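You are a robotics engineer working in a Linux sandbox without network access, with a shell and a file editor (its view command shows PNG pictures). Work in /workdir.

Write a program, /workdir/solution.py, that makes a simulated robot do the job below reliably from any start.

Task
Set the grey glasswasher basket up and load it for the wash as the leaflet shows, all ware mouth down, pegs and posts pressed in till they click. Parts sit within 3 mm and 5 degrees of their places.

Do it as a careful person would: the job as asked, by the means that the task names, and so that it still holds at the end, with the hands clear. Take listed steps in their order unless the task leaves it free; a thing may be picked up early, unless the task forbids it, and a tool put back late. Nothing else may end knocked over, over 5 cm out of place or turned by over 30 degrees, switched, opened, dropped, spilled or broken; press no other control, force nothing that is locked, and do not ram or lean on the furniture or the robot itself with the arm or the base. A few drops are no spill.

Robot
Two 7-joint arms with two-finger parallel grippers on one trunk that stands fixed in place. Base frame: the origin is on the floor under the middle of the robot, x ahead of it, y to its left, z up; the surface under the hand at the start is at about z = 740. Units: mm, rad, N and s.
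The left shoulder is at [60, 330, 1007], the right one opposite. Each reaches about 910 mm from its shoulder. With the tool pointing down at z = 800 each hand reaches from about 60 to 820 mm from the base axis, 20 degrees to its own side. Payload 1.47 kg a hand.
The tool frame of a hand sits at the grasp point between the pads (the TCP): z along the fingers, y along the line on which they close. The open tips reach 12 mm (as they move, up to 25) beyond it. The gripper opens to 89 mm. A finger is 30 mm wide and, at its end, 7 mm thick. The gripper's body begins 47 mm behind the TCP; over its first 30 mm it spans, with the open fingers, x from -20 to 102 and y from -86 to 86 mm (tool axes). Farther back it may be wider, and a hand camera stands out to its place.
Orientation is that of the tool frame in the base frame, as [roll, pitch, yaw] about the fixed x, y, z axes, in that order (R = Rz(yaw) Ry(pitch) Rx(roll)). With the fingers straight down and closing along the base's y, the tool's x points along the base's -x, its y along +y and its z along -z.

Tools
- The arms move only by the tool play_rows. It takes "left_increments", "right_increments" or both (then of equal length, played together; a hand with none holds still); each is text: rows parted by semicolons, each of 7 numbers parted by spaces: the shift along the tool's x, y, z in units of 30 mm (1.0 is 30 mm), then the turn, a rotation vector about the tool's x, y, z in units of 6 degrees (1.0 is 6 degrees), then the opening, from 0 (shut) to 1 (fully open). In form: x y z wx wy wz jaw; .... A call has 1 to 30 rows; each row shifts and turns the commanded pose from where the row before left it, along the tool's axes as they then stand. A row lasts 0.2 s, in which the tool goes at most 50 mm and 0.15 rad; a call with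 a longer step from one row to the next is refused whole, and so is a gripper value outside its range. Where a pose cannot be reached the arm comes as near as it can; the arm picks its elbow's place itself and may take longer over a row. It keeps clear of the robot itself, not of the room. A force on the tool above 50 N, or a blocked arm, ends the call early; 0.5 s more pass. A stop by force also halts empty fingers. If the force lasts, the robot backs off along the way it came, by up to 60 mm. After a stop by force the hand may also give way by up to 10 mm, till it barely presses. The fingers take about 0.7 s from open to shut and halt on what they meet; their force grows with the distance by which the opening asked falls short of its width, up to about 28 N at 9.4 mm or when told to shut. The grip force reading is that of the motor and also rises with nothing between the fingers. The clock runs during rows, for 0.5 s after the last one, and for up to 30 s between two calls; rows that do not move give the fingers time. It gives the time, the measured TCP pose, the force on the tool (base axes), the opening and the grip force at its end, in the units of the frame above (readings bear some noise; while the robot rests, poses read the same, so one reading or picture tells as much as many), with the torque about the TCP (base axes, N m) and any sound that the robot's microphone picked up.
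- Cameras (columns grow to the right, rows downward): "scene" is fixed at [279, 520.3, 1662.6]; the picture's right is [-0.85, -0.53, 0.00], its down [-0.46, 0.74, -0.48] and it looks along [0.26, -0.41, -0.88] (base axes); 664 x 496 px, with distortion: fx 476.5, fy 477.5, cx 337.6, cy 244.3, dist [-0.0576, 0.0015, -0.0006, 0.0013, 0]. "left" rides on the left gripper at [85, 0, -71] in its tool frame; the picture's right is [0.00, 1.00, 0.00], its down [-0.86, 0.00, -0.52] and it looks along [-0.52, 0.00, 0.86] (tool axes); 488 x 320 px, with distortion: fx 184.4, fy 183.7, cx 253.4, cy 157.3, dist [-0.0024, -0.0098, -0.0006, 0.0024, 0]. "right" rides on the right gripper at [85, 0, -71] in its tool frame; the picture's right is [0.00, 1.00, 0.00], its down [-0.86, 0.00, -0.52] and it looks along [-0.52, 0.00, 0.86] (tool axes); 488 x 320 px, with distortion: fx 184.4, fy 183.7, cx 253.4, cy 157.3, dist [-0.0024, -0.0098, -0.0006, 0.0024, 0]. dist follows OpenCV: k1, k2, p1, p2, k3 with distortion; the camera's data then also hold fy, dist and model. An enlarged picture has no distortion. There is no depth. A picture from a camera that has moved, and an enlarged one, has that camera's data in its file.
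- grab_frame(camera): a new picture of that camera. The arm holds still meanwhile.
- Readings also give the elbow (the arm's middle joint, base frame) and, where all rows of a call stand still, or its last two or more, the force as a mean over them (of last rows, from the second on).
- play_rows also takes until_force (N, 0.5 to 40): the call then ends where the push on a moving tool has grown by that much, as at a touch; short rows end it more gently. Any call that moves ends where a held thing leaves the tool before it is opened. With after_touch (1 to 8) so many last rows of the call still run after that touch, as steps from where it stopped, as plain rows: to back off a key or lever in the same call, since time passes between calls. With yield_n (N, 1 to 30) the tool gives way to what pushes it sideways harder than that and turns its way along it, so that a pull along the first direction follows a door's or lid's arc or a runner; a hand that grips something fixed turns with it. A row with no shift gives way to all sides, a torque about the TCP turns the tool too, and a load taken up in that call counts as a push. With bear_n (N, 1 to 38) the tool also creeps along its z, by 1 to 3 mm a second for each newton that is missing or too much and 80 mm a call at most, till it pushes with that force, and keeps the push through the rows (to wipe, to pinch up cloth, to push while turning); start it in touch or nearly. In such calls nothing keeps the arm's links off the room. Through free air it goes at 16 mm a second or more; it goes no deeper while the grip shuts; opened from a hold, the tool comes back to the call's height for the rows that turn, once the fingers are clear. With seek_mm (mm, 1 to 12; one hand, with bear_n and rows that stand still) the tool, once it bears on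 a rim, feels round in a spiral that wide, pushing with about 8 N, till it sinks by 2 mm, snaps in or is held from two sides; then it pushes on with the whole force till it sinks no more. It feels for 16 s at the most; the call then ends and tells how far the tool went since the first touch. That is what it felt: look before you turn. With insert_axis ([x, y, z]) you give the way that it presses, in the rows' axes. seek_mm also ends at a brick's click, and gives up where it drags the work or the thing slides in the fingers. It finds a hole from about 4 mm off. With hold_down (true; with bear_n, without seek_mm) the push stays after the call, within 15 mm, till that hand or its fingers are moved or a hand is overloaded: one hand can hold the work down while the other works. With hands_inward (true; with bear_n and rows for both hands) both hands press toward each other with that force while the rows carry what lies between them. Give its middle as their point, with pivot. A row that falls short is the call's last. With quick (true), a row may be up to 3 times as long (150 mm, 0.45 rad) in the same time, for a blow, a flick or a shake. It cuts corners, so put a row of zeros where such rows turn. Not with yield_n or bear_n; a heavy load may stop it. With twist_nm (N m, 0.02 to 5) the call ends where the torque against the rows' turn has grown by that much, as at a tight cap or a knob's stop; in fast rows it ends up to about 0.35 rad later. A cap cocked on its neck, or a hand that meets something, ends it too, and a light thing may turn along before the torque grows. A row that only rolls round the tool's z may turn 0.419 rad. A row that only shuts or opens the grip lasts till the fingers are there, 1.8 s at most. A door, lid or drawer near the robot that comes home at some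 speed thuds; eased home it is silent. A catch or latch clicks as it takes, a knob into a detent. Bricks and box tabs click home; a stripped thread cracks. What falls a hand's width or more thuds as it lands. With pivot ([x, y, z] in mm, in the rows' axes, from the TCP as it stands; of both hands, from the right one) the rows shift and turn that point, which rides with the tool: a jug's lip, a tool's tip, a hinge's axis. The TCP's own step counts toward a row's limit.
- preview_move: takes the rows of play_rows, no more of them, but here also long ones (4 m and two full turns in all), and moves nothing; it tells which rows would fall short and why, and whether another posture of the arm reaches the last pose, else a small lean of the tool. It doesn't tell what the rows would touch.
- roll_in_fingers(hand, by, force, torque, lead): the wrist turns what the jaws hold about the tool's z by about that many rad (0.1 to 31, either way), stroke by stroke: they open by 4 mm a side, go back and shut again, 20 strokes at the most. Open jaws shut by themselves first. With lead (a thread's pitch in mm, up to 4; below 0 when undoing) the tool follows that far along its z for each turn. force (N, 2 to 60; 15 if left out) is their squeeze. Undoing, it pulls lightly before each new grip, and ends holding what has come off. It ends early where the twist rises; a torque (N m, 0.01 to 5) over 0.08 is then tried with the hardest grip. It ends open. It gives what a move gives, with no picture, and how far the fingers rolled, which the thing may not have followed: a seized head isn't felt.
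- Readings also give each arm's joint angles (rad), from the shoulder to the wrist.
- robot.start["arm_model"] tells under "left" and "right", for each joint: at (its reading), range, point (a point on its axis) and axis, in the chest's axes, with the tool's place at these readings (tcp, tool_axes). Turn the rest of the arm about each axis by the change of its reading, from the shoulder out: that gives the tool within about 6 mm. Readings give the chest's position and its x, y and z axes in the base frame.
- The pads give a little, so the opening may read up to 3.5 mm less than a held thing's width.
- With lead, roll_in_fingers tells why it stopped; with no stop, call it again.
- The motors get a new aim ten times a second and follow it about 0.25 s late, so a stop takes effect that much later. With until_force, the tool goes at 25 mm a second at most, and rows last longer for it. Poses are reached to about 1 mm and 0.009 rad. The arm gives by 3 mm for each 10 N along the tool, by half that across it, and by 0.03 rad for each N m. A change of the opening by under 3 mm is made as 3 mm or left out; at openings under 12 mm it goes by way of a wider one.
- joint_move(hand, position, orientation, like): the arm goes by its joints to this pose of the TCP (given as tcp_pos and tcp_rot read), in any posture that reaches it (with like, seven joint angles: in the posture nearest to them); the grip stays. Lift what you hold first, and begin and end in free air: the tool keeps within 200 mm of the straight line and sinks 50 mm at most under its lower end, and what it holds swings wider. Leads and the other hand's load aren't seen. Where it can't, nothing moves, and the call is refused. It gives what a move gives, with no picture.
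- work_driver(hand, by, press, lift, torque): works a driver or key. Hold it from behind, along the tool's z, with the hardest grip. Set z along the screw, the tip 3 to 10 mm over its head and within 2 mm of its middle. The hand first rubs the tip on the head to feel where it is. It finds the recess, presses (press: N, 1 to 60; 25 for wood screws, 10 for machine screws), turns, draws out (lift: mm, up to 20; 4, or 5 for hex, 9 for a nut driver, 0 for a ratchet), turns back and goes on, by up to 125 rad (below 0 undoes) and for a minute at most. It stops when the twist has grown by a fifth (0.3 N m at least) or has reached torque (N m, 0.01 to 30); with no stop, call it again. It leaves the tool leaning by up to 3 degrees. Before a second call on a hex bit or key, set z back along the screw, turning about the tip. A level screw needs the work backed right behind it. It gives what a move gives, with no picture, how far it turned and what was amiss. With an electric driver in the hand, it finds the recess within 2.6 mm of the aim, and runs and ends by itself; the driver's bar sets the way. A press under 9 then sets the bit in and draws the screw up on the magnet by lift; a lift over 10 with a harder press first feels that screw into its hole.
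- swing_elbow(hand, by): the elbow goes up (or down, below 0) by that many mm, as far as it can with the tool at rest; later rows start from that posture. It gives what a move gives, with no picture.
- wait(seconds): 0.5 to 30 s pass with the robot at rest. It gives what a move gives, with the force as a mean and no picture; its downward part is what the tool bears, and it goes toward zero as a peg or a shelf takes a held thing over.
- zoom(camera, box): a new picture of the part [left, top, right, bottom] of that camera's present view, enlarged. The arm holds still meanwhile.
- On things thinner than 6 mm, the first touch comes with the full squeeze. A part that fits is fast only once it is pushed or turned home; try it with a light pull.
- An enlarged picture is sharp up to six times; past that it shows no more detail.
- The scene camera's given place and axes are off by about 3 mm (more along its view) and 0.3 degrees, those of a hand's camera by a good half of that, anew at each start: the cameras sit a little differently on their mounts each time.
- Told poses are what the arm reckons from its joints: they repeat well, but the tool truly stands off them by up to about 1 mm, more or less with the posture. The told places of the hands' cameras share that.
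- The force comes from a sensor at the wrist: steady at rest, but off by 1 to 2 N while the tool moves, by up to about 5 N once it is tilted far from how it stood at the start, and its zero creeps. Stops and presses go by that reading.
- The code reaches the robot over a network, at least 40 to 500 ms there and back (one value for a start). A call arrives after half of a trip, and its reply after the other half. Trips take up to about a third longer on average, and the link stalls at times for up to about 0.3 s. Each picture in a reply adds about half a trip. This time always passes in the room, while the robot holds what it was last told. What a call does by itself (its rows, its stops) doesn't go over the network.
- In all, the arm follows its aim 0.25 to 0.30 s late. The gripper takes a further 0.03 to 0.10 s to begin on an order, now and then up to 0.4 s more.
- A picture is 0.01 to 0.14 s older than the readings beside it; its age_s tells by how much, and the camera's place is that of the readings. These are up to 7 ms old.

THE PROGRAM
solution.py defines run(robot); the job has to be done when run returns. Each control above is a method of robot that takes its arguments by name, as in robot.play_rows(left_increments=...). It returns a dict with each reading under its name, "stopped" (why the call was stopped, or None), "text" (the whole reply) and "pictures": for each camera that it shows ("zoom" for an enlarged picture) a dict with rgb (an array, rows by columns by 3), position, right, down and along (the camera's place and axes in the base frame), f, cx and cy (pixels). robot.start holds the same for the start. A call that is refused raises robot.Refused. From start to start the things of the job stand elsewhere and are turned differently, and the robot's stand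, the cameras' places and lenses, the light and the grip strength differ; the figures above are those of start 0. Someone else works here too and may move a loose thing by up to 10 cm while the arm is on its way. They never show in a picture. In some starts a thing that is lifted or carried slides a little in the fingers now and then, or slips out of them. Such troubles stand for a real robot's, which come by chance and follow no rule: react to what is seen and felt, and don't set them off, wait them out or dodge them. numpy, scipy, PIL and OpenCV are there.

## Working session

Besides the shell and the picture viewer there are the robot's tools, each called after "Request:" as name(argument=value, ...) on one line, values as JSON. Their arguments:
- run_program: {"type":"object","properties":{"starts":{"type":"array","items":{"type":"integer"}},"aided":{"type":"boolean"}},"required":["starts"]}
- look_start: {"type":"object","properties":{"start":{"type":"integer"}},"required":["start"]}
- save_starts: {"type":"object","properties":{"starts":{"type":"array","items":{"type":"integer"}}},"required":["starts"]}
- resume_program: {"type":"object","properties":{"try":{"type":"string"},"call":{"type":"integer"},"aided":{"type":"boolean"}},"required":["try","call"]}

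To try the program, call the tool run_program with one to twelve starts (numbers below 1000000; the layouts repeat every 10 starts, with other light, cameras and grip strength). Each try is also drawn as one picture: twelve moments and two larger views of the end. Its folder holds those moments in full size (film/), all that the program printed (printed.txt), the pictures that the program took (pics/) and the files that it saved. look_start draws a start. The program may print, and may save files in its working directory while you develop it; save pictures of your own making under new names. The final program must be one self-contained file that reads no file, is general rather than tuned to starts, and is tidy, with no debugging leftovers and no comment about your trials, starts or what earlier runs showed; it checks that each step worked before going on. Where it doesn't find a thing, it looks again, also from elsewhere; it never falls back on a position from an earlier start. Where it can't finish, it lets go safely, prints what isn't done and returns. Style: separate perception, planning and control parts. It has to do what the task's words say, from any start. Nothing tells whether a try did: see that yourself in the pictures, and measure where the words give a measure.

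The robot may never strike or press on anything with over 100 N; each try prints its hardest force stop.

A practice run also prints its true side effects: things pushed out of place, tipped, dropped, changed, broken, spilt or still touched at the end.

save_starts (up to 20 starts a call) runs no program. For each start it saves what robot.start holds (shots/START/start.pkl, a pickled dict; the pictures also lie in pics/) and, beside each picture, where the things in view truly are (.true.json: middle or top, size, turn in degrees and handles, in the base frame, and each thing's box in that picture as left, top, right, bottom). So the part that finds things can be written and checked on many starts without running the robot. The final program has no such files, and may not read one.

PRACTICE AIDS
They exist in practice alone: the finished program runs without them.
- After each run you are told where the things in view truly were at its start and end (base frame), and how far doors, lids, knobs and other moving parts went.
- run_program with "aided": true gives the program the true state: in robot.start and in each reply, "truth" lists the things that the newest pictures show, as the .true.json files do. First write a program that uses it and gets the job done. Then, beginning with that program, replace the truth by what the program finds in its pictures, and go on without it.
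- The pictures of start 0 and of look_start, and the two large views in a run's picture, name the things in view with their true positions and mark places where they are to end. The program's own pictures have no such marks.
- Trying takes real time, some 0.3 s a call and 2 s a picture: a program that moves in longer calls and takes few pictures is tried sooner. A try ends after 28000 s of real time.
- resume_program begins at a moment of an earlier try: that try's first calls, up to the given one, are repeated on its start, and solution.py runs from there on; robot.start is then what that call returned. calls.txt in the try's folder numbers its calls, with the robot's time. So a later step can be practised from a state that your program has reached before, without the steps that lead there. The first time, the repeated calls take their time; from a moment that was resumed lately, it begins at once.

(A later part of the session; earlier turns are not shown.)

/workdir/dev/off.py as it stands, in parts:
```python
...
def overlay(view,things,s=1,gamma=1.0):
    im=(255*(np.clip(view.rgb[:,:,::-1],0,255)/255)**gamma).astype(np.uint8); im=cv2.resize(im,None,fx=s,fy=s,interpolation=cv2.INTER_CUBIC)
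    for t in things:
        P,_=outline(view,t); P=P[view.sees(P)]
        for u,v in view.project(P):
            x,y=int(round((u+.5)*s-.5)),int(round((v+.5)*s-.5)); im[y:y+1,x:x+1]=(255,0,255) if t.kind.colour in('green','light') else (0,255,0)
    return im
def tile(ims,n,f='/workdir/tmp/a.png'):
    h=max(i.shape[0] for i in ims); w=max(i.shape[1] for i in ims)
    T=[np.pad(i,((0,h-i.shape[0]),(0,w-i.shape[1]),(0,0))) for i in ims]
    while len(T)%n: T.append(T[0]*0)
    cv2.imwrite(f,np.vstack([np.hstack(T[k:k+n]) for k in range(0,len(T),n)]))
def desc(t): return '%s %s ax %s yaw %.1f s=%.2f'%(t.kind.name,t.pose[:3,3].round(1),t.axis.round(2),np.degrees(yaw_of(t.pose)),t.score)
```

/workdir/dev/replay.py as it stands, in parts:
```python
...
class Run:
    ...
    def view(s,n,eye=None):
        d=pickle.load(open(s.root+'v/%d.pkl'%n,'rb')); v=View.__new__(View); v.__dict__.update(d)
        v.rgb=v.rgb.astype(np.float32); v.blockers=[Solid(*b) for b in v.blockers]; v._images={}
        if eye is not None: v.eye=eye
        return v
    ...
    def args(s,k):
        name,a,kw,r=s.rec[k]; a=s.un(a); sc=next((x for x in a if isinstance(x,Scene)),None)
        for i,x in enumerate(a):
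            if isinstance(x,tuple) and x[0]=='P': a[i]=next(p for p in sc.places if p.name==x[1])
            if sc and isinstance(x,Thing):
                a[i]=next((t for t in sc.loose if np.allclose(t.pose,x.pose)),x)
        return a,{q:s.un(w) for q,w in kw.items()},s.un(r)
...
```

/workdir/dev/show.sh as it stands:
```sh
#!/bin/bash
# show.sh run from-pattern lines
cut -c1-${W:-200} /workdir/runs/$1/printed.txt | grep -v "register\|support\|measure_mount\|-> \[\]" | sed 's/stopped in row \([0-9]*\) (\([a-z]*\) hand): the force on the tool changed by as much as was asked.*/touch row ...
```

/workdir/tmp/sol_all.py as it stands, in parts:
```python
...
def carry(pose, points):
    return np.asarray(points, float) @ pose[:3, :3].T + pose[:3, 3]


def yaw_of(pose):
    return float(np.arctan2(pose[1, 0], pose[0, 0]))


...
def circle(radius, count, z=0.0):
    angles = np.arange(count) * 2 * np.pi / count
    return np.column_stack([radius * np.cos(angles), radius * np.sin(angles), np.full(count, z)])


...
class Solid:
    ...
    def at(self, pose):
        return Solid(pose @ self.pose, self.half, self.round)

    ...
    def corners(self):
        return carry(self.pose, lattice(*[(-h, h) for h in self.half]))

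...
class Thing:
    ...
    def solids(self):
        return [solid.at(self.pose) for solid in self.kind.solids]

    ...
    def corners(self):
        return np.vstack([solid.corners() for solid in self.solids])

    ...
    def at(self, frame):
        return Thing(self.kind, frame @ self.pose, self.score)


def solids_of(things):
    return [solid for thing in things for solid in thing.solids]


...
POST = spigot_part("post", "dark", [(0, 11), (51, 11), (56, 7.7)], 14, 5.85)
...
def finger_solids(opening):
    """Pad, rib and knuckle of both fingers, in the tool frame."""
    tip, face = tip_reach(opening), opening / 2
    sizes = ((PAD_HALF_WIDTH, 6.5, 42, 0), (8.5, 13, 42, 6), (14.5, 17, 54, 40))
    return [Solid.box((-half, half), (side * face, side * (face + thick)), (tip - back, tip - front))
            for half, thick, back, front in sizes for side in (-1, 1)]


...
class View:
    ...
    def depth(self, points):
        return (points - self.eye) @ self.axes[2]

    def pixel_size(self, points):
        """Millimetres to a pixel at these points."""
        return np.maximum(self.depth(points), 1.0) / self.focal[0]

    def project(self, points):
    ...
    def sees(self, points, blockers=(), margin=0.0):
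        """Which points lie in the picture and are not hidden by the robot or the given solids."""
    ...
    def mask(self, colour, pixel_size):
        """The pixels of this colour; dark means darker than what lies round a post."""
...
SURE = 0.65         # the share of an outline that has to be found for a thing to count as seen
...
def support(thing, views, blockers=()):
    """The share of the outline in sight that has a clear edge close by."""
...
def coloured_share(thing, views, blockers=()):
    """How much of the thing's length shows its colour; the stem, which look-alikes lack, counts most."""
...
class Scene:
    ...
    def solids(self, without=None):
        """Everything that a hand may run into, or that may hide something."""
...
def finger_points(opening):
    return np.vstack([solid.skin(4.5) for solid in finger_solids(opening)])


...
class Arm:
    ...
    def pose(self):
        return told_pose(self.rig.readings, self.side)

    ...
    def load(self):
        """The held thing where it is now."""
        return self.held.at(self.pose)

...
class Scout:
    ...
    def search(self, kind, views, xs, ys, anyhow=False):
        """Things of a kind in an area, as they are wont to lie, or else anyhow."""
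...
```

```bash
cd /workdir && cat > dev/why.py <<'E'
import sys,re,collections
for run in sys.argv[2:]:
    L=[re.sub(' +',' ',l.rstrip()) for l in open('/workdir/runs/%s/printed.txt'%run) if not re.search('register|support|measure_mount|stops so far: \d+$',l)]
    seen=collections.Counter(); print('==',run)
    for i,l in enumerate(L):
        if not l.startswith('[') and re.search(sys.argv[1],l):
            seen[l]+=1
            if seen[l]==1:
                j=max(k for k in range(i) if '] > ' in L[k] or k==0)
                print(L[j][:150]); print('   ',L[i-1][:230]); print('   ',l)
E
python dev/why.py "did not get" 016_start3{1,2,4,6,7,8,9} 2>/dev/null| head -75
```

```text
== 016_start31
[ 88 #51] > seat right far long divider <T [589.6 1.1 798.8] z[-0. -0. -1.] x[-0. 1. -0.]>
    [ 99 #53] ~ play_rows left hand out of reach, approached as far as the arm can: row 27 (row 27: the arm would meet the other arm; short by 6.0 mm and 0.035 rad)
    far long divider: the left hand did not get there
[ 446 #159] > seat right near long divider <T [519.6 1.2 798.8] z[-0. -0. -1.] x[-0. 1. -0.]>
    [ 448 #161] ~ play_rows left hand out of reach, approached as far as the arm can: row 1 (row 1: the arm would meet the other arm; short by 16.0 mm and 0.105 rad)
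    near long divider: the left hand did not get there
[ 2515 #1102] > seat right near left post <T [446.3 124.6 843.2] z[-0.2 -0.07 -0.98] x[ 0.92 0.33 -0.21]>
    [ 2524 #1105] ~ play_rows left hand out of reach, approached as far as the arm can: row 8 (row 8: the arm would meet the other arm; short by 19.0 mm and 0.052 rad)
    near left post: the left hand did not get there
[ 2741 #1167] > seat right near right post <T [ 446.5 -119.1 843.2] z[-0.21 -0.02 -0.98] x[ 0.97 0.08 -0.21]>
    [ 2754 #1170] ~ play_rows left hand out of reach, approached as far as the arm can: row 18 (row 18: the arm would meet the other arm; short by 25.0 mm and 0.052 rad)
    near right post: the left hand did not get there
== 016_start32
[ 186 #91] > seat right far long divider <T [593. -49. 801.5] z[-0. 0. -1.] x[0. 1. 0.]>
    [ 201 #94] ~ play_rows left hand out of reach, approached as far as the arm can: row 26 (row 26: the arm would meet the other arm; short by 17.0 mm and 0.087 rad)
    far long divider: the left hand did not get there
[ 1154 #418] > seat right green peg <T [556.1 74.2 818.9] z[-0.02 -0.03 -1. ] x[-0.25 0.97 -0.03]>
    [ 1165 #421] ~ play_rows left hand out of reach, approached as far as the arm can: row 8 (row 8: the arm would meet the other arm; short by 12.0 mm and 0.035 rad)
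    green peg: the left hand did not get there
[ 1486 #512] > seat left orange peg <T [485.4 74.1 819.5] z[ 0.01 0. -1. ] x[ 0.97 -0.25 0.01]>
    [ 1497 #515] ~ play_rows right hand out of reach, approached as far as the arm can: row 19 (row 19: the arm would meet the other arm; short by 22.0 mm and 0.087 rad)
    orange peg: the right hand did not get there
[ 1752 #603] > inspect <post [ 485.3 -157.7 761.8] ax[-0.99 -0. 0.15] yaw-141.3 s0.67>
    [ 1775 #604] ~ play_rows stops so far: 17 | stopped in row 17 (left hand): the arm was blocked (arm near the other arm); the commanded pose is now the measured one
    post: the left hand did not get there
[ 3084 #1167] > seat left near left post <T [440.7 71.4 842.5] z[-0.01 0. -1. ] x[ 0.98 -0.17 -0.01]>
    [ 3084 #1167] > seat left near left post <T [440.7 71.4 842.5] z[-0.01 0. -1. ] x[ 0.98 -0.17 -0.01]>
    near left post: the right hand did not get there
== 016_start34
[ 152 #92] > seat right near long divider <T [569.5 0.5 799.1] z[ 0. -0. -1.] x[ 0.01 1. -0. ]>
    [ 163 #94] ~ play_rows left hand out of reach, approached as far as the arm can: row 27 (row 27: the arm would meet the other arm; short by 12.0 mm and 0.07 rad)
    near long divider: the left hand did not get there
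[ 511 #196] > lay_down right
    [ 511 #196] plan_lay_down r73 -> <T [ 705.3 -290.6 799.5] z[-0. -0. -1.] x[ 1. -0. -0.]>
    left cross divider: the right hand did not get there
[ 687 #251] > lay_down right
    [ 689 #252] ~ play_rows stops so far: 1, the hardest at 58 N | stopped in row 1 (right hand): the force on the tool passed its limit at 58 N (the readings are from after the stop); the commanded pose is now the measured one
    right cross divider: the right hand did not get there
[ 847 #302] > lay_down right
    [ 849 #303] ~ play_rows stops so far: 2, the hardest at 58 N | stopped in row 1 (right hand): the force on the tool passed its limit at 54 N (the readings are from after the stop); the commanded pose is now the measured one
    red peg: the right hand did not get there
[ 1006 #353] > lay_down right
    [ 1007 #354] ~ play_rows stops so far: 3, the hardest at 61 N | stopped in row 1 (right hand): the force on the tool passed its limit at 61 N (the readings are from after the stop); the commanded pose is now the measured one
    green peg: the right hand did not get there
== 016_start36
[ 102 #54] > seat right far long divider <T [539.5 52.1 797.9] z[-0. 0.01 -1. ] x[0.01 1. 0.01]>
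    [ 113 #56] ~ play_rows left hand out of reach, approached as far as the arm can: row 27 (row 27: the arm would meet the other arm; short by 16.0 mm and 0.087 rad)
    far long divider: the left hand did not get there
[ 1053 #414] > seat right orange peg <T [433.9 176. 820.1] z[ 0.04 0.01 -1. ] x[0.87 0.5 0.04]>
    [ 1066 #418] ~ play_rows left hand out of reach, approached as far as the arm can: row 1 (row 1: the arm would meet the other arm; short by 5.0 mm and 0.0 rad)
    orange peg: the left hand did not get there
[ 1160 #496] > lay_down right
    [ 1172 #497] ~ play_rows left hand out of reach, approached as far as the arm can: row 1 (row 1: the arm would meet the other arm; short by 9.0 mm and 0.0 rad)
    right red beaker: the left hand did not get there
[ 1292 #588] > lay_down right
    [ 1294 #589] ~ play_rows left hand out of reach, approached as far as the arm can: row 1 (row 1: the arm would meet the other arm; short by 9.0 mm and 0.0 rad)
    middle red beaker: the left hand did not get there
[ 1413 #680] > lay_down right
    [ 1415 #681] ~ play_rows left hand out of reach, approached as far as the arm can: row 1 (row 1: the arm would meet the other arm; short by 9.0 mm and 0.0 rad)
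    left red beaker: the left hand did not get there
[ 1530 #772] > lay_down right
    [ 1532 #773] ~ play_rows left hand out of reach, approached as far as the arm can: row 1 (row 1: the arm would meet the other arm; short by 9.0 mm and 0.0 rad)
    right green glass: the left hand did not get there
[ 1648 #864] > lay_down right
    [ 1650 #865] ~ play_rows left hand out of reach, approached as far as the arm can: row 1 (row 1: the arm would meet the other arm; short by 9.0 mm and 0.0 rad)
    middle green glass: the left hand did not get there
[ 1765 #956] > lay_down right
    [ 1767 #957] ~ play_rows left hand out of reach, approached as far as the arm can: row 1 (row 1: the arm would meet the other arm; short by 9.0 mm and 0.0 rad)
    left green glass: the left hand did not get there
[ 1882 #1048] > lay_down right
    [ 1884 #1049] ~ play_rows left hand out of reach, approached as far as the arm can: row 1 (row 1: the arm would meet the other arm; short by 9.0 mm and 0.0 rad)
    right amber glass: the left hand did not get there
[ 1998 #1140] > lay_down right
    [ 2000 #1141] ~ play_rows left hand out of reach, approached as far as the arm can: row 1 (row 1: the arm would meet the other arm; short by 9.0 mm and 0.0 rad)
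```

```bash
cd /workdir && cat > dev/ctx.py <<'E'
import sys,re,collections
pat,before,count=sys.argv[1],int(sys.argv[2]),int(sys.argv[3])
for run in sys.argv[4:]:
    L=[re.sub(r' +',' ',re.sub(r'stopped in row (\d*) \(\w* hand\): the force on the tool changed by as much as was asked.*',r'touch row \1',l.rstrip())) for l in open('/workdir/runs/%s/printed.txt'%run) if not re.search(r'register|support|measure_mount|stops so far: \d+$|-> \[\]',l)]
    n=0
    for i,l in enumerate(L):
        if re.search(pat,l):
            n+=1
            if n<=count: print('==',run); print('\n'.join(re.sub(r' q=\[.*?\]','',x)[:200] for x in L[max(0,i-before):i+1]))
E
python dev/ctx.py "^\w.*(peg|post): .*(not between|met something)" 5 2 016_start3{0,1,2,3,6,7}
```

```text
== 016_start30
[ 535 #293] plan_pick r165 orange peg -> [1.93 <G p[ 3.3 -18.6 -18. ] z[-0.17 0.98 0. ] w7.7/20.7 c0.15>] (6s)
[ 535 #293] plan_pick r166 orange peg -> [2.45 <G p[ 3.3 -18.6 -18. ] z[-0.17 0.98 0. ] w7.7/20.7 c0.30>] (14s)
[ 535 #293] > pick <orange peg [ 396.4 -200.3 749.8] ax[ 0.11 0.99 -0.01] yaw-6.1 s0.98> [v101 v102] <G p[ 3.3 -18.6 -18. ] z[-0.17 0.98 0. ] w7.7/20.7 c0.15> right
[ 562 #296] fit r167 [v101 v102 v103] -> <orange peg [ 396.3 -200.4 749.8] ax[ 0.11 0.99 -0.02] yaw-6.1 s0.98>
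[ 568 #299] feel right [ -1.05 -0.36 -29.98] 4 -> 30.70 of 30.0 f4 F=[-0.2 -0.7 -0.3] (4s)
orange peg: the orange peg is not between the fingers
== 016_start31
[ 761 #323] > pick <green peg [ 362.4 -201.2 750. ] ax[-0.47 0.88 -0.01] yaw27.9 s0.99> [v73 v74] <G p[ -0. -18.9 -18. ] z[0. 1. 0.] w7.7/20.7 c0.30> left
[ 785 #325] change_posture right -> None
[ 792 #328] fit r139 [v73 v74 v75] -> <green peg [ 362.4 -201.4 749.8] ax[-0.48 0.88 -0. ] yaw28.4 s0.99>
[ 798 #331] ~ play_rows touch row 16
[ 798 #331] feel left [ 0.96 0.4 -29.98] 4 -> 26.71 of 30.0 f4 F=[-0.4 -1.3 0.6] (3s)
green peg: the fingers met something on their way in
== 016_start31
[ 815 #337] plan_pick r146 green peg -> [4.48 <G p[ -0. -21.4 -18. ] z[0. 1. 0.] w7.7/20.7 c0.80>] (11s)
[ 815 #337] > pick <green peg [ 361.4 -201.6 748.6] ax[-0.47 0.88 0.06] yaw28.2 s0.97> [v76 v77] <G p[ 3.7 -21. -18. ] z[-0.17 0.98 0. ] w7.7/20.7 c0.65> right
[ 853 #340] fit r147 [v76 v77 v78] -> <green peg [ 362.4 -201.3 749.3] ax[-0.47 0.88 0.05] yaw28.3 s0.87>
[ 859 #344] ~ play_rows touch row 14
[ 859 #344] feel right [ -5.59 -1.35 -29.44] 4 -> 21.88 of 30.0 f4 F=[0. 0. 0.7] (3s)
green peg: the fingers met something on their way in
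== 016_start32
[ 925 #344] plan_pick r159 green peg -> [2.83 <G p[ -3.7 21. -18. ] z[ 0.17 -0.98 0. ] w7.7/13.7 c1.15>] (20s)
[ 925 #344] > pick <green peg [ 375.2 -242.5 749.3] ax[-0.18 -0.98 -0. ] yaw-10.5 s0.89> [v94 v95] <G p[ -3.7 21. -18. ] z[ 0.17 -0.98 0. ] w7.7/13.7 c1.15> left
[ 959 #348] fit r160 [v94 v95 v96] -> <green peg [ 374.7 -242.6 749. ] ax[-0.17 -0.98 0. ] yaw-10.1 s0.94>
[ 967 #352] ~ play_rows touch row 16
[ 967 #352] feel left [ 0.42 -0.09 -30. ] 4 -> 26.72 of 30.0 f4 F=[-0.9 0. 1.4] (6s)
green peg: the fingers met something on their way in
== 016_start32
[ 1366 #471] plan_pick r195 orange peg -> [12.33 <G p[-7.4 20.3 -9.5] z[ 0.17 -0.47 0.87] w18.0/24.0 c1.15>] (2s)
[ 1366 #471] > pick <orange peg [ 386.1 -459.4 749.7] ax[ 0.51 -0.86 -0. ] yaw30.8 s1.00> [v120 v121] <G p[ 0. 22. 20.7] z[-0. -0.97 -0.26] w18.0/31.0 c0.00> right
[ 1393 #474] fit r196 [v120 v121 v122] -> <orange peg [ 386.2 -459.4 749.7] ax[ 0.51 -0.86 -0.01] yaw30.7 s1.00>
[ 1401 #478] ~ play_rows touch row 14
[ 1401 #478] feel right [ -4.87 6.42 -28.9 ] 4 -> 22.05 of 30.0 f4 F=[0.2 0. 0.5] (3s)
orange peg: the fingers met something on their way in
== 016_start33
[ 952 #359] plan_pick r168 green peg -> [2.49 <G p[ -6.8 -18.7 -18. ] z[0.34 0.94 0. ] w7.7/20.7 c0.36>] (8s)
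[ 952 #359] > pick <green peg [ 446.9 -111.6 748.8] ax[ 0.76 0.65 -0.03] yaw-49.8 s0.94> [v85 v86] <G p[ -6.8 -18.7 -18. ] z[0.34 0.94 0. ] w7.7/20.7 c0.36> right
[ 964 #362] fit r169 [v85 v86 v87] -> <green peg [ 447. -111.8 748.9] ax[ 0.75 0.66 -0.03] yaw-49.6 s0.93>
[ 971 #366] ~ play_rows touch row 9
[ 971 #366] feel right [ -0.93 -0.29 -29.98] 4 -> 11.91 of 30.0 f4 F=[-0.3 -0.1 0.5] (3s)
green peg: the fingers met something on their way in
== 016_start36
[ 900 #356] plan_pick r164 orange peg -> [2.56 <G p[ -3.5 19.6 -18. ] z[ 0.17 -0.98 0. ] w7.7/20.7 c0.51>] (13s)
[ 900 #356] plan_pick r165 orange peg -> [2.42 <G p[ -3.5 19.6 -18. ] z[ 0.17 -0.98 0. ] w7.7/20.7 c0.36>] (9s)
[ 900 #356] > pick <orange peg [344.8 -33.8 749.1] ax[-0.02 -1. 0. ] yaw-1.3 s0.93> [v85 v86] <G p[ -3.5 19.6 -18. ] z[ 0.17 -0.98 0. ] w7.7/20.7 c0.36> left
[ 924 #360] fit r166 [v85 v86 v87] -> <orange peg [344.6 -33.7 749.3] ax[-0.03 -1. 0.01] yaw-1.9 s0.97>
[ 932 #363] feel left [ 2.73 -0.23 -29.87] 4 -> 29.89 of 30.0 f4 F=[0.5 0. 0.2] (3s)
orange peg: the orange peg is not between the fingers
== 016_start37
[ 1386 #759] plan_pick r398 far right post -> [3.18 <G p[-3.7 21.2 -0.5] z[ 0.17 -0.98 0. ] w22.0/35.0 c0.81>] (20s)
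[ 1386 #759] > pick <post [ 432.1 -322.1 752.7] ax[-0.9 -0.44 -0.06] yaw-64.3 s0.99> [v242 v243] <G p[ 3.5 19.7 9.5] z[-0.17 -0.95 0.26] w22.0/35.0 c0.15> right
[ 1420 #762] fit r399 [v242 v243 v244] -> <post [ 432. -322.3 752.7] ax[-0.9 -0.44 -0.05] yaw-64.1 s0.98>
[ 1428 #766] ~ play_rows touch row 15
[ 1428 #766] feel right [ -6.43 -1. -29.28] 4 -> 26.64 of 30.0 f4 F=[-1.3 -0.8 0.5] (5s)
far right post: the fingers met something on their way in
```

```bash
cd /workdir && cat > tmp/t1.py <<'E'
import sys; sys.path.insert(0,'/workdir/dev')
from replay import *
ims=[]
for st,k in ((30,167),(31,139),(32,160),(32,196),(33,169),(37,399)):
    r=Run('016_start%d'%st); a,kw,res=r.args(k)
    for v in a[1][::2]: ims.append(cv2.resize(overlay(v,[res],1,0.7),None,fx=.75,fy=.75,interpolation=cv2.INTER_AREA))
tile(ims,4)
E
python tmp/t1.py
```

```text
(no output)
```

View /workdir/tmp/a.png

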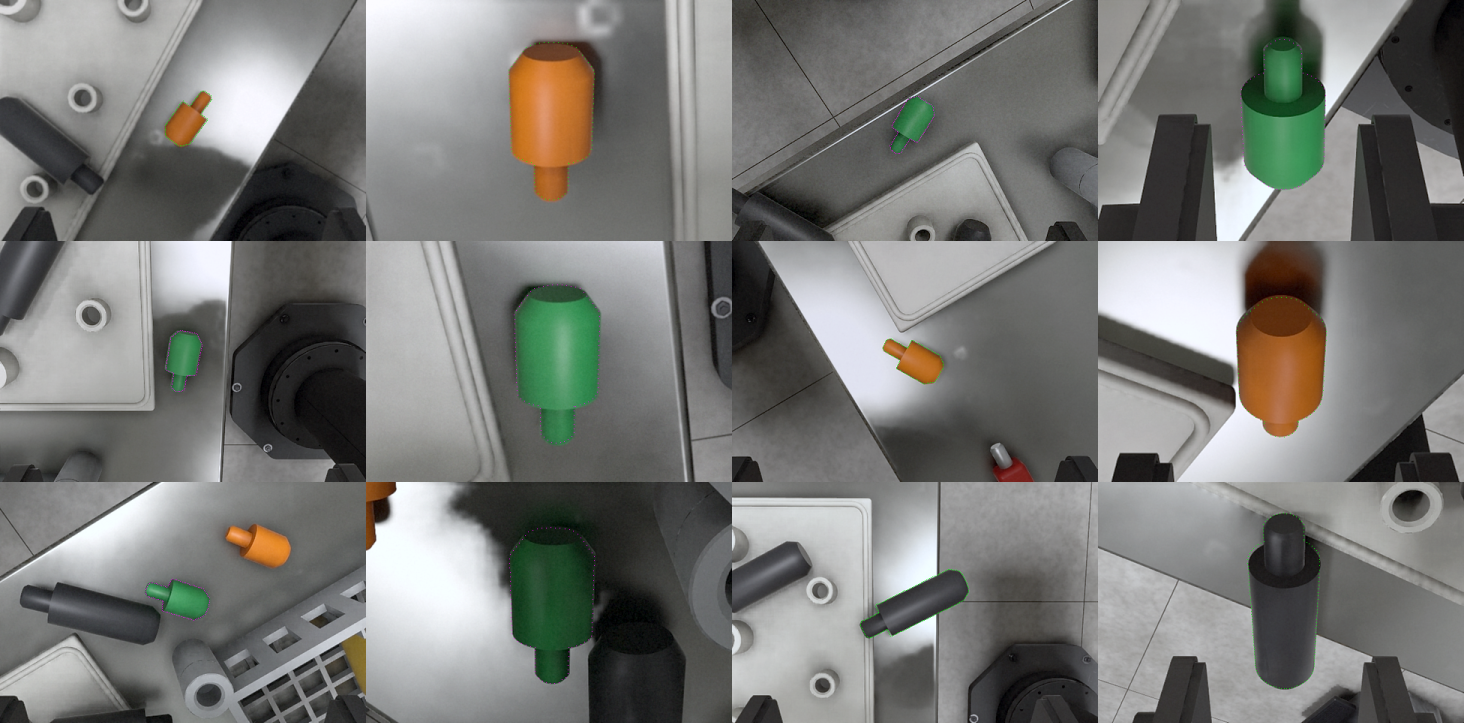

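```bash
cd /workdir && cat >> dev/off.py <<'E'
def wire(im,view,solids,col=(0,255,255),s=1):
    for so in solids:
        if so.round: segs=[np.vstack([c,c[:1]]) for c in (carry(so.pose,circle(so.half[0],24,z)) for z in(-so.half[2],so.half[2]))]
        else:
            C=so.corners(); segs=[np.linspace(C[i],C[j],12) for i in range(8) for j in range(i) if bin(i^j).count('1')==1]
        for P in segs:
            if (view.depth(P)>10).all(): cv2.polylines(im,[np.rint(((view.project(P)+.5)*s-.5)*4).astype(np.int32)],False,col,1,cv2.LINE_AA,2)
    return im
E
cat > tmp/t1.py <<'E'
import sys; sys.path.insert(0,'/workdir/dev')
from replay import *
ims=[]
for st,k in ((30,167),(31,139),(32,160),(32,196),(33,169),(37,399)):
    r=Run('016_start%d'%st); a,kw,res=r.args(k); 
    best=min((r.args(k-i) for i in (1,2)),key=lambda x:x[2][0]); sc=best[0][2]; g=best[2][1]
    v=a[1][0]; im=overlay(v,[],1,0.7); wire(im,v,sc.holder.solids[:1]); wire(im,v,solids_of([t for t in sc.loose if t.score>SURE and t.kind.stem]),(255,0,255))
    wire(im,v,[s.at(res.pose@g.tool) for s in finger_solids(g.opening)[:2]],(0,255,0)); ims.append(im)
    print(st,sc.holder.pose[:3,3],np.degrees(yaw_of(sc.holder.pose)),sc.holder.score,'table',sc.table,'tip z',carry(res.pose@g.tool,finger_points(round(g.opening)))[:,2].min())
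tile(ims,3)
E
python tmp/t1.py
```

```text
30 [ 567.66 -173.1   746.68] 0.7251871675989466 0.4760750731222756 table 740.3283871897372 tip z 743.070977822684
31 [ 535.22 -283.85  747.64] -0.3429307096622367 0.0 table 740.3039749444416 tip z 742.9746658236338
32 [ 536.03 -332.32  749.55] 0.11760429249668126 0.9112258 table 739.8557107988763 tip z 745.0763063555706
32 [ 535.96 -332.48  749.56] 0.04233806695558903 0.9076824 table 739.8557107988763 tip z 742.7215320337116
33 [ 584.72 -280.26  747.05] 0.24420815539516294 0.4584132 table 740.4083772738948 tip z 743.5488541457001
37 [ 585.4  -282.91  747.62] 0.07054553073647582 0.88095236 table 740.0326962386491 tip z 743.2783170593711
```

View /workdir/tmp/a.png

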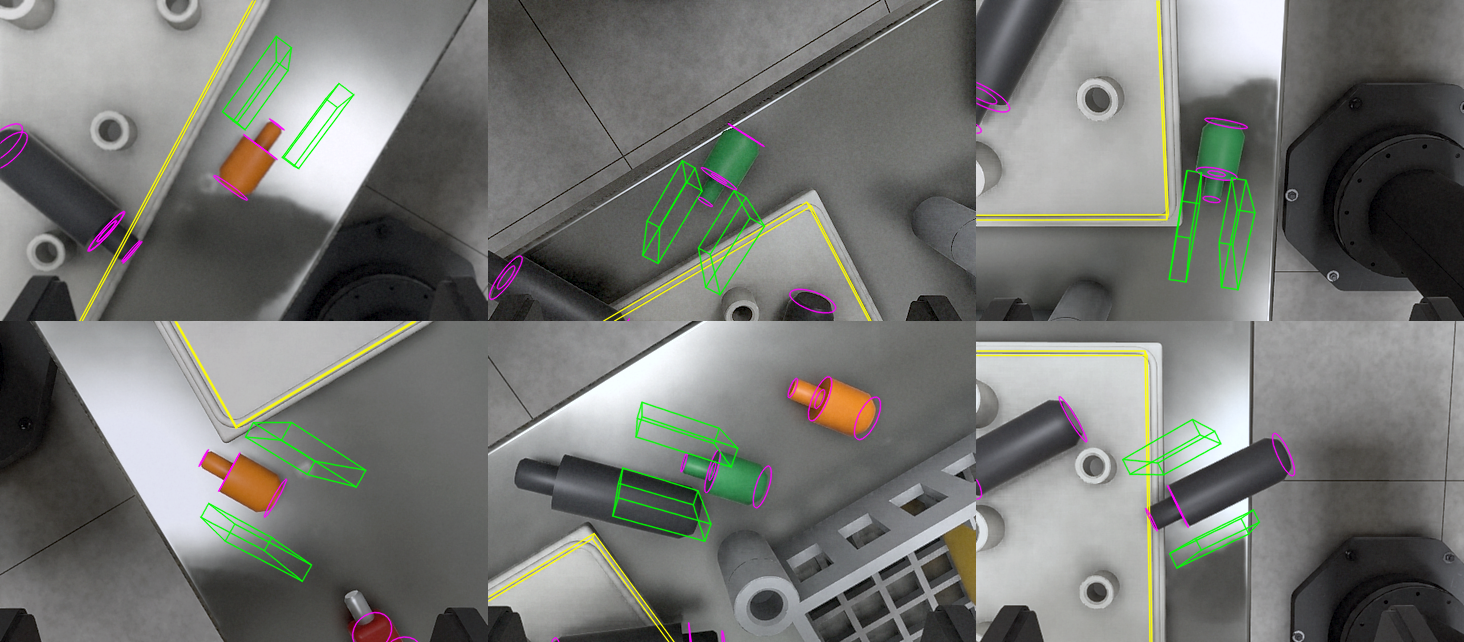

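```bash
cd /workdir && python dev/ctx.py "^orange peg: .*not between" 0 1 016_start30 >/dev/null; dev/show.sh 016_start30 "^orange peg: .*not between" 9 | sed 's/ q=.*//' | cut -c1-170;  dev/show.sh 016_start36 "^orange peg: .*not between" 9 | sed 's/ q=.*//' | cut -c1-170; python dev/ctx.py "plan_pick.* r168" 7 1 016_start33 | cut -c1-420; python - <<'E'
import json,glob
f=sorted(glob.glob('/workdir/shots/0/**/*.true.json',recursive=True)); print(f)
d=json.load(open([x for x in f if 'scene' in x][0])); d=d if isinstance(d,list) else d.get('things',d)
for t in d:
    if any(k in str(t) for k in('holder','rack','stand','tray','green')): print(str(t)[:330])
E
```

```text
orange peg: the orange peg is not between the fingers
[ 572 #302] > inspect <orange peg [ 396.4 -200.3 749.8] ax[ 0.11 0.99 -0.01] yaw-6.1 s0.98>
[ 579 #307] find_round r169 orange peg [v104 v105] [-249.36 -129.36] 6 -> [<orange peg [ 387.7 -272.7 750.8] ax[ 0.18 0.98 -0.03] yaw-10.2 s0.97>] 
[ 579 #307] find_round r170 post [v104 v105] [-249.36 -129.36] -> [<post [ 435.2 -138. 760.4] ax[ 0.98 -0.17 -0.09] yaw70.8 s0.90> <post [ 313.6 -102.4 750.9] ax[ 0.82 -0
[ 579 #307] fit r171 [v104 v105] -> <orange peg [ 393.5 -205.5 752.3] ax[ 0.13 0.99 -0.04] yaw-7.1 s0.01> 
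[ 579 #307] > survey [orange peg] 0
[ 611 #323] change_posture right -> None (3s)
[ 614 #325] find_round r173 orange peg [v106 v108 v109 v110 v111 v112] [-459.71 235.29] 6 -> [<orange peg [ 388.6 -264.7 745.5] ax[0.11 0.2 0.97] yaw-4.7 s0.93>] 
[ 614 #325] > inspect <orange peg [ 388.6 -264.7 745.5] ax[0.11 0.2 0.97] yaw-4.7 s0.93>
orange peg: the orange peg is not between the fingers
[ 936 #366] > inspect <orange peg [344.8 -33.8 749.1] ax[-0.02 -1. 0. ] yaw-1.3 s0.93>
[ 949 #371] find_round r169 post [v88 v89] [-104.83 15.17] -> [<post [290. -40.5 751. ] ax[-0.05 -0.05 1. ] yaw4.7 s0.60> <post [263.2 -19.5 753.1] ax[ 0.94 -0.04 0.35] y
[ 949 #371] fit r170 [v88 v89] -> <orange peg [344.8 -33.8 749.1] ax[-0.02 -1. 0. ] yaw-1.3 s0.00> 
[ 949 #371] > survey [orange peg] 0
[ 984 #386] change_posture right -> None (3s)
[ 988 #388] find_round r171 orange peg [v90 v91 v92 v93 v94 v95] [-508.09 186.91] 6 -> [<orange peg [323.9 39.1 757.7] ax[-0.18 0.34 -0.92] yaw1.7 s0.98>] 
[ 988 #388] > inspect <orange peg [323.9 39.1 757.7] ax[-0.18 0.34 -0.92] yaw1.7 s0.98>
[ 998 #392] find_round r172 orange peg [v96 v97] [-17.12 102.88] 6 -> [<orange peg [321.8 49.7 749.2] ax[ 0.06 -1. -0.01] yaw3.5 s0.97>] 
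== 016_start33
[ 932 #353] measure red peg [left right] -> None ERR [-0.33 -0.17 0.27] 0.4mm 0.7deg s0.94 clicks 1
[ 932 #353] > inspect <green peg [ 447.6 -110.1 752.8] ax[ 0.76 0.65 -0.04] yaw-49.5 s0.81>
[ 952 #359] find_round r163 green peg [v85 v86] [-162.95 -42.95] 6 -> [<green peg [ 446.9 -111.6 748.8] ax[ 0.76 0.65 -0.03] yaw-49.8 s0.94>]
[ 952 #359] find_round r164 orange peg [v85 v86] [-162.95 -42.95] 6 -> [<orange peg [443.9 -60.5 749. ] ax[ 0.77 0.63 -0.02] yaw-51.0 s0.88>]
[ 952 #359] find_round r165 post [v85 v86] [-162.95 -42.95] -> [<post [ 486.3 -198.3 760.1] ax[ 0.45 0.9 -0.01] yaw-26.4 s0.75> <post [ 419.6 -163.7 752. ] ax[ 0.74 0.67 -0.11] yaw-47.3 s0.69> <post [
[ 952 #359] fit r166 [v85 v86] -> <green peg [ 447. -111.7 749. ] ax[ 0.75 0.66 -0.05] yaw-48.5 s0.92>
[ 952 #359] plan_pick r167 green peg -> [1.95 <G p[ -6.8 -18.7 -18. ] z[0.34 0.94 0. ] w7.7/20.7 c0.36>] (2s)
[ 952 #359] plan_pick r168 green peg -> [2.49 <G p[ -6.8 -18.7 -18. ] z[0.34 0.94 0. ] w7.7/20.7 c0.36>] (8s)
[]Traceback (most recent call last):
  File "<stdin>", line 3, in <module>
IndexError: list index out of range
```

```bash
cd /workdir && ls shots/0 shots/0/* | head -20; cat > tmp/t1.py <<'E'
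import sys; sys.path.insert(0,'/workdir/dev')
from replay import *
r=Run('016_start33'); a,kw,res=r.args(165)
for t in res: print(desc(t), [ (round(support(t,[v],a[8]),2), round(coloured_share(t,[v],a[8]),2), v.sees(t.corners).mean()) for v in a[1]])
ims=[overlay(v,res,1,0.7) for v in a[1]]+[np.repeat(v.mask('dark',float(v.pixel_size(res[1].middle)))[...,None]*np.uint8(255),3,2) for v in a[1]]
tile(ims,2)
E
python tmp/t1.py
```

```text
shots/0/start.pkl

shots/0:
pics
start.pkl

shots/0/pics:
000_left.json
000_left.png
000_right.json
000_right.png
000_scene.json
000_scene.png
post [ 486.3 -198.3  760.1] ax [ 0.44  0.9  -0.01] yaw -26.4 s=0.75 [(np.float32(0.78), np.float64(0.0), np.float64(0.1875)), (np.float32(0.74), np.float64(1.0), np.float64(0.75))]
post [ 419.6 -163.7  752. ] ax [ 0.74  0.67 -0.11] yaw -47.3 s=0.69 [(np.float32(0.8), np.float64(0.73), np.float64(1.0)), (np.float32(0.81), np.float64(1.0), np.float64(1.0))]
post [387.  -54.1 744.3] ax [0.28 0.86 0.43] yaw -14.6 s=0.66 [(np.float64(0.0), np.float64(0.0), np.float64(0.0)), (np.float32(0.67), np.float64(1.0), np.float64(0.75))]
post [ 489.9 -174.3  780.3] ax [0.44 0.89 0.04] yaw -26.3 s=0.51 [(np.float32(0.44), np.float64(0.0), np.float64(0.125)), (np.float32(0.54), np.float64(1.0), np.float64(0.8125))]
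```

View /workdir/tmp/a.png

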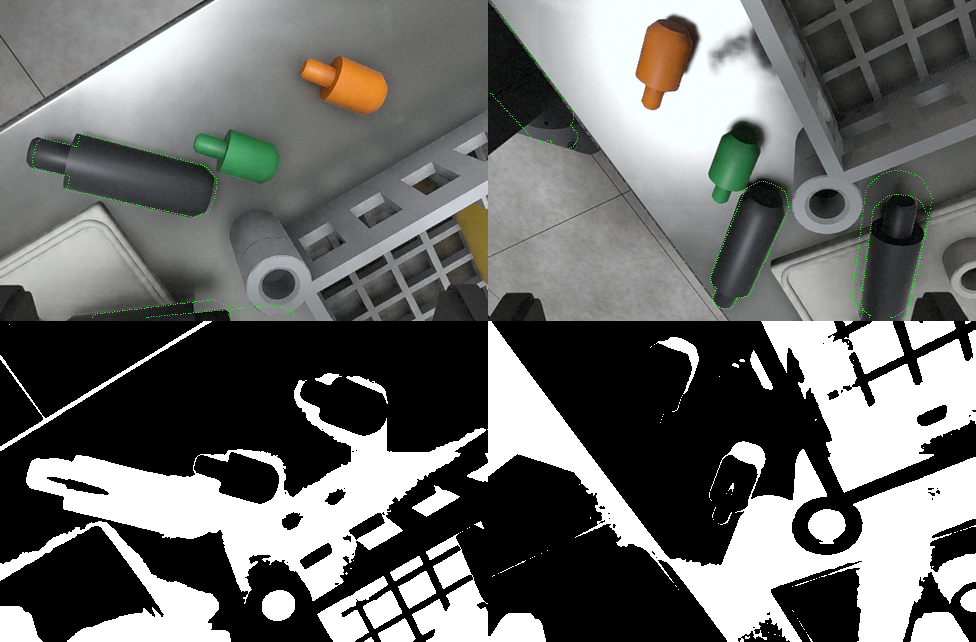

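```bash
cd /workdir && cat > tmp/t1.py <<'E'
import sys; sys.path.insert(0,'/workdir/dev')
from replay import *
import re
ims=[]
for st in (34,35,38,39):
    r=Run('016_start%d'%st); L=open(r.root+'printed.txt').read().split('\n')
    i=next(i for i,l in enumerate(L) if "post lies where" in l)
    j=max(j for j in range(i) if re.search(r'  fit +r\d+| fit r\d+',L[j])); k=int(re.search(r'fit +r(\d+)',L[j])[1])
    a,kw,res=r.args(k); print(st,k,desc(res)); sc=r.args(k+1+next(n for n in range(9) if r.rec[k+1+n][0]=='plan_pick'))[0][2]
    print('  basket',sc.basket.pose[:3,3],'holder',sc.holder.pose[:3,3],[desc(t) for t in sc.loose if t.kind is POST and t.score>.6][:4])
    for v in a[1][:2]: ims.append(cv2.resize(wire(overlay(v,[res],1,0.7),v,sc.fixtures),None,fx=.75,fy=.75,interpolation=cv2.INTER_AREA))
tile(ims,4)
E
python tmp/t1.py
```

```text
34 442 post [650.5  99.8 753.7] ax [0.98 0.09 0.15] yaw 166.0 s=0.84
  basket [604.32   0.47 789.99] holder [ 581.38 -271.51  748.49] ['post [650.5  99.8 753.7] ax [0.98 0.09 0.15] yaw 166.0 s=0.84']
35 464 post [ 883.2 -197.3  747. ] ax [0.6  0.79 0.09] yaw -42.8 s=0.85
  basket [654.84 150.04 790.49] holder [ 636.24 -172.07  747.42] ['post [772.5  20.  838.4] ax [-0.06  0.27 -0.96] yaw 0.9 s=0.75', 'post [ 883.2 -197.3  747. ] ax [0.6  0.79 0.09] yaw -42.8 s=0.85']
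38 537 post [551.5 314.5 752.4] ax [ 0.98 -0.01  0.19] yaw -30.5 s=0.79
  basket [612.76 191.04 790.23] holder [ 584.24 -133.28  747.16] ['post [555.6 314.5 752.9] ax [ 0.98 -0.01  0.19] yaw 8.0 s=0.83']
39 712 post [559.3 261.3 756.4] ax [ 1.    0.06 -0.02] yaw -86.2 s=0.83
  basket [560.42 138.81 789.7 ] holder [ 560.51 -290.53  747.41] ['post [728.7  29.5 751.2] ax [ 0.94 -0.35 -0.01] yaw 69.4 s=0.68', 'post [559.3 261.3 756.4] ax [ 1.    0.06 -0.02] yaw -86.2 s=0.83']
```

View /workdir/tmp/a.png

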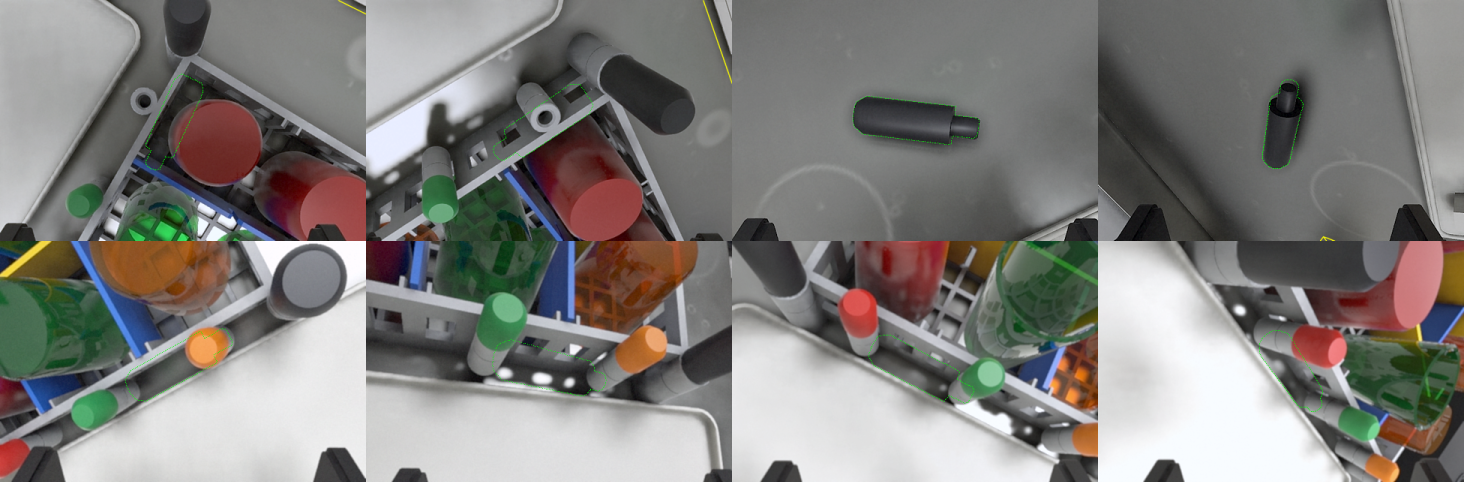

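```bash
cd /workdir && for s in 34 35 38; do echo == $s; grep -m1 "find_round.* post " runs/016_start$s/printed.txt | sed 's/  */ /g; s/yaw[-0-9.]* //g' | cut -c1-520; grep "> pick.*<post\|post: \|> lay_down" runs/016_start$s/printed.txt | sed 's/  */ /g' | cut -c1-90 | tail -14 | uniq | head -12; done
```

```text
== 34
[ 53 #40] find_round r33 post [v13 v15 v17 v19 v21 v22] [-559.53 135.47] -> [<post [761.6 -17.3 753.7] ax[ 0.88 0.48 -0. ] s0.86> <post [ 427.3 -326.8 761.8] ax[ 0.78 -0.62 -0.08] s0.77> <post [ 616.8 -417.3 749.5] ax[ 0.56 -0.82 0.07] s0.66> <post [ 633.9 -177.3 750.8] ax[ 0.01 -0.98 0.19] s0.65> <post [718.8 -64.3 755. ] ax[ 0.08 -0.99 0.06] s0.61> <post [ 554.2 -268.7 741.5] ax[-0.07 -0.98 0.19] s0.61> <post [ 638.2 -314.9 757.4] ax[ 0.01 -1. 0.01] s0.57> <post [ 558.3 -112.3 747.2] ax[-0.99 -0.13 0.02] s0.55> <
[ 989 #348] > lay_down right
[ 1001 #352] > lay_down right
[ 1006 #353] > lay_down right
[ 1011 #355] > lay_down right
[ 1777 #720] > pick <post [761.3 -18.3 752. ] ax[ 0.87 0.49 -0.02] yaw-60.3 s0.88> [v148 v
[ 1800 #729] > lay_down right
[ 1828 #742] > pick <post [ 428.6 -328.8 758.8] ax[ 0.79 -0.61 -0.02] yaw51.8 s0.87> [v153
[ 1919 #793] > pick <post [ 640.5 -455.1 751.2] ax[-0.55 0.84 -0.01] yaw33.5 s0.94> [v168 
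[ 2018 #842] > pick <post [ 555.4 -257.5 759.8] ax[-0. -1. -0.03] yaw0.3 s0.89> [v181 v182
near right post: no post is to be found
near right post: the post lies where it can't be taken
near right post: no post is to be found
== 35
[ 51 #39] find_round r33 post [v13 v15 v17 v19 v21 v22] [-409.96 285.04] -> [<post [ 854.8 -106.2 751.3] ax[ 0.92 0.4 -0.01] s0.99> <post [509. 127.8 750.6] ax[-0.71 0.7 0. ] s0.96> <post [ 458.6 -107. 751.8] ax[0.09 1. 0.02] s0.95> <post [538.9 -62.2 763.7] ax[-0.1 0.96 -0.25] s0.92> <post [776.3 252.8 787.5] ax[-0.16 -0.12 -0.98] s0.66> <post [ 697.6 -158.4 751.5] ax[-0.13 -0.99 0.11] s0.65> <post [ 650.1 -117.3 753.2] ax[0.03 0.99 0.1 ] s0.63> <post [701.3 -89.4 746.2] ax[-0.09 -0.95 0.29] s0.61> <post [ 746. -2
[ 1672 #794] > pick <post [ 458.1 -107.4 750.9] ax[ 0.1 0.99 -0.01] yaw-5.4 s0.87> [v247 v
[ 1773 #835] > pick <post [537.7 -62.3 762.2] ax[-0.07 0.97 -0.24] yaw1.1 s0.99> [v258 v25
[ 1937 #931] > pick <post [ 854.3 -106.7 751. ] ax[ 0.92 0.39 -0.01] yaw-67.4 s0.81> [v289
near right post: the post is no longer where it was
near right post: the post lies where it can't be taken
near right post: no post is to be found
near right post: the post lies where it can't be taken
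near right post: no post is to be found
== 38
[ 50 #39] find_round r33 post [v13 v15 v17 v19 v21 v22] [-408.63 286.37] -> [<post [ 401.6 -108.8 749.7] ax[0.92 0.32 0.21] s0.98> <post [441.5 31.9 750.7] ax[-0.48 -0.87 -0.04] s0.96> <post [747.2 5.2 751.3] ax[ 0.93 0.36 -0. ] s0.90> <post [ 693. -217.2 752.7] ax[0.02 1. 0.03] s0.73> <post [ 644.5 -179.3 753.9] ax[-0.04 -0.99 -0.13] s0.73> <post [693. -43.7 751.1] ax[ 0.14 -0.87 0.47] s0.63> <post [715.8 220.4 759.8] ax[ 0.12 0.98 -0.17] s0.61> <post [644.2 -83.1 751.9] ax[-0.02 1. 0.03] s0.61> <post [677.5 44.6 
near right post: no post is to be found
near right post: the post lies where it can't be taken
near right post: no post is to be found
[ 2686 #1350] > pick <post [441.6 31. 750.8] ax[-0.49 -0.87 -0.01] yaw-29.5 s0.83> [v487 v
near right post: the right hand did not get there
[ 2967 #1450] > lay_down left
[ 2986 #1457] > lay_down left
```

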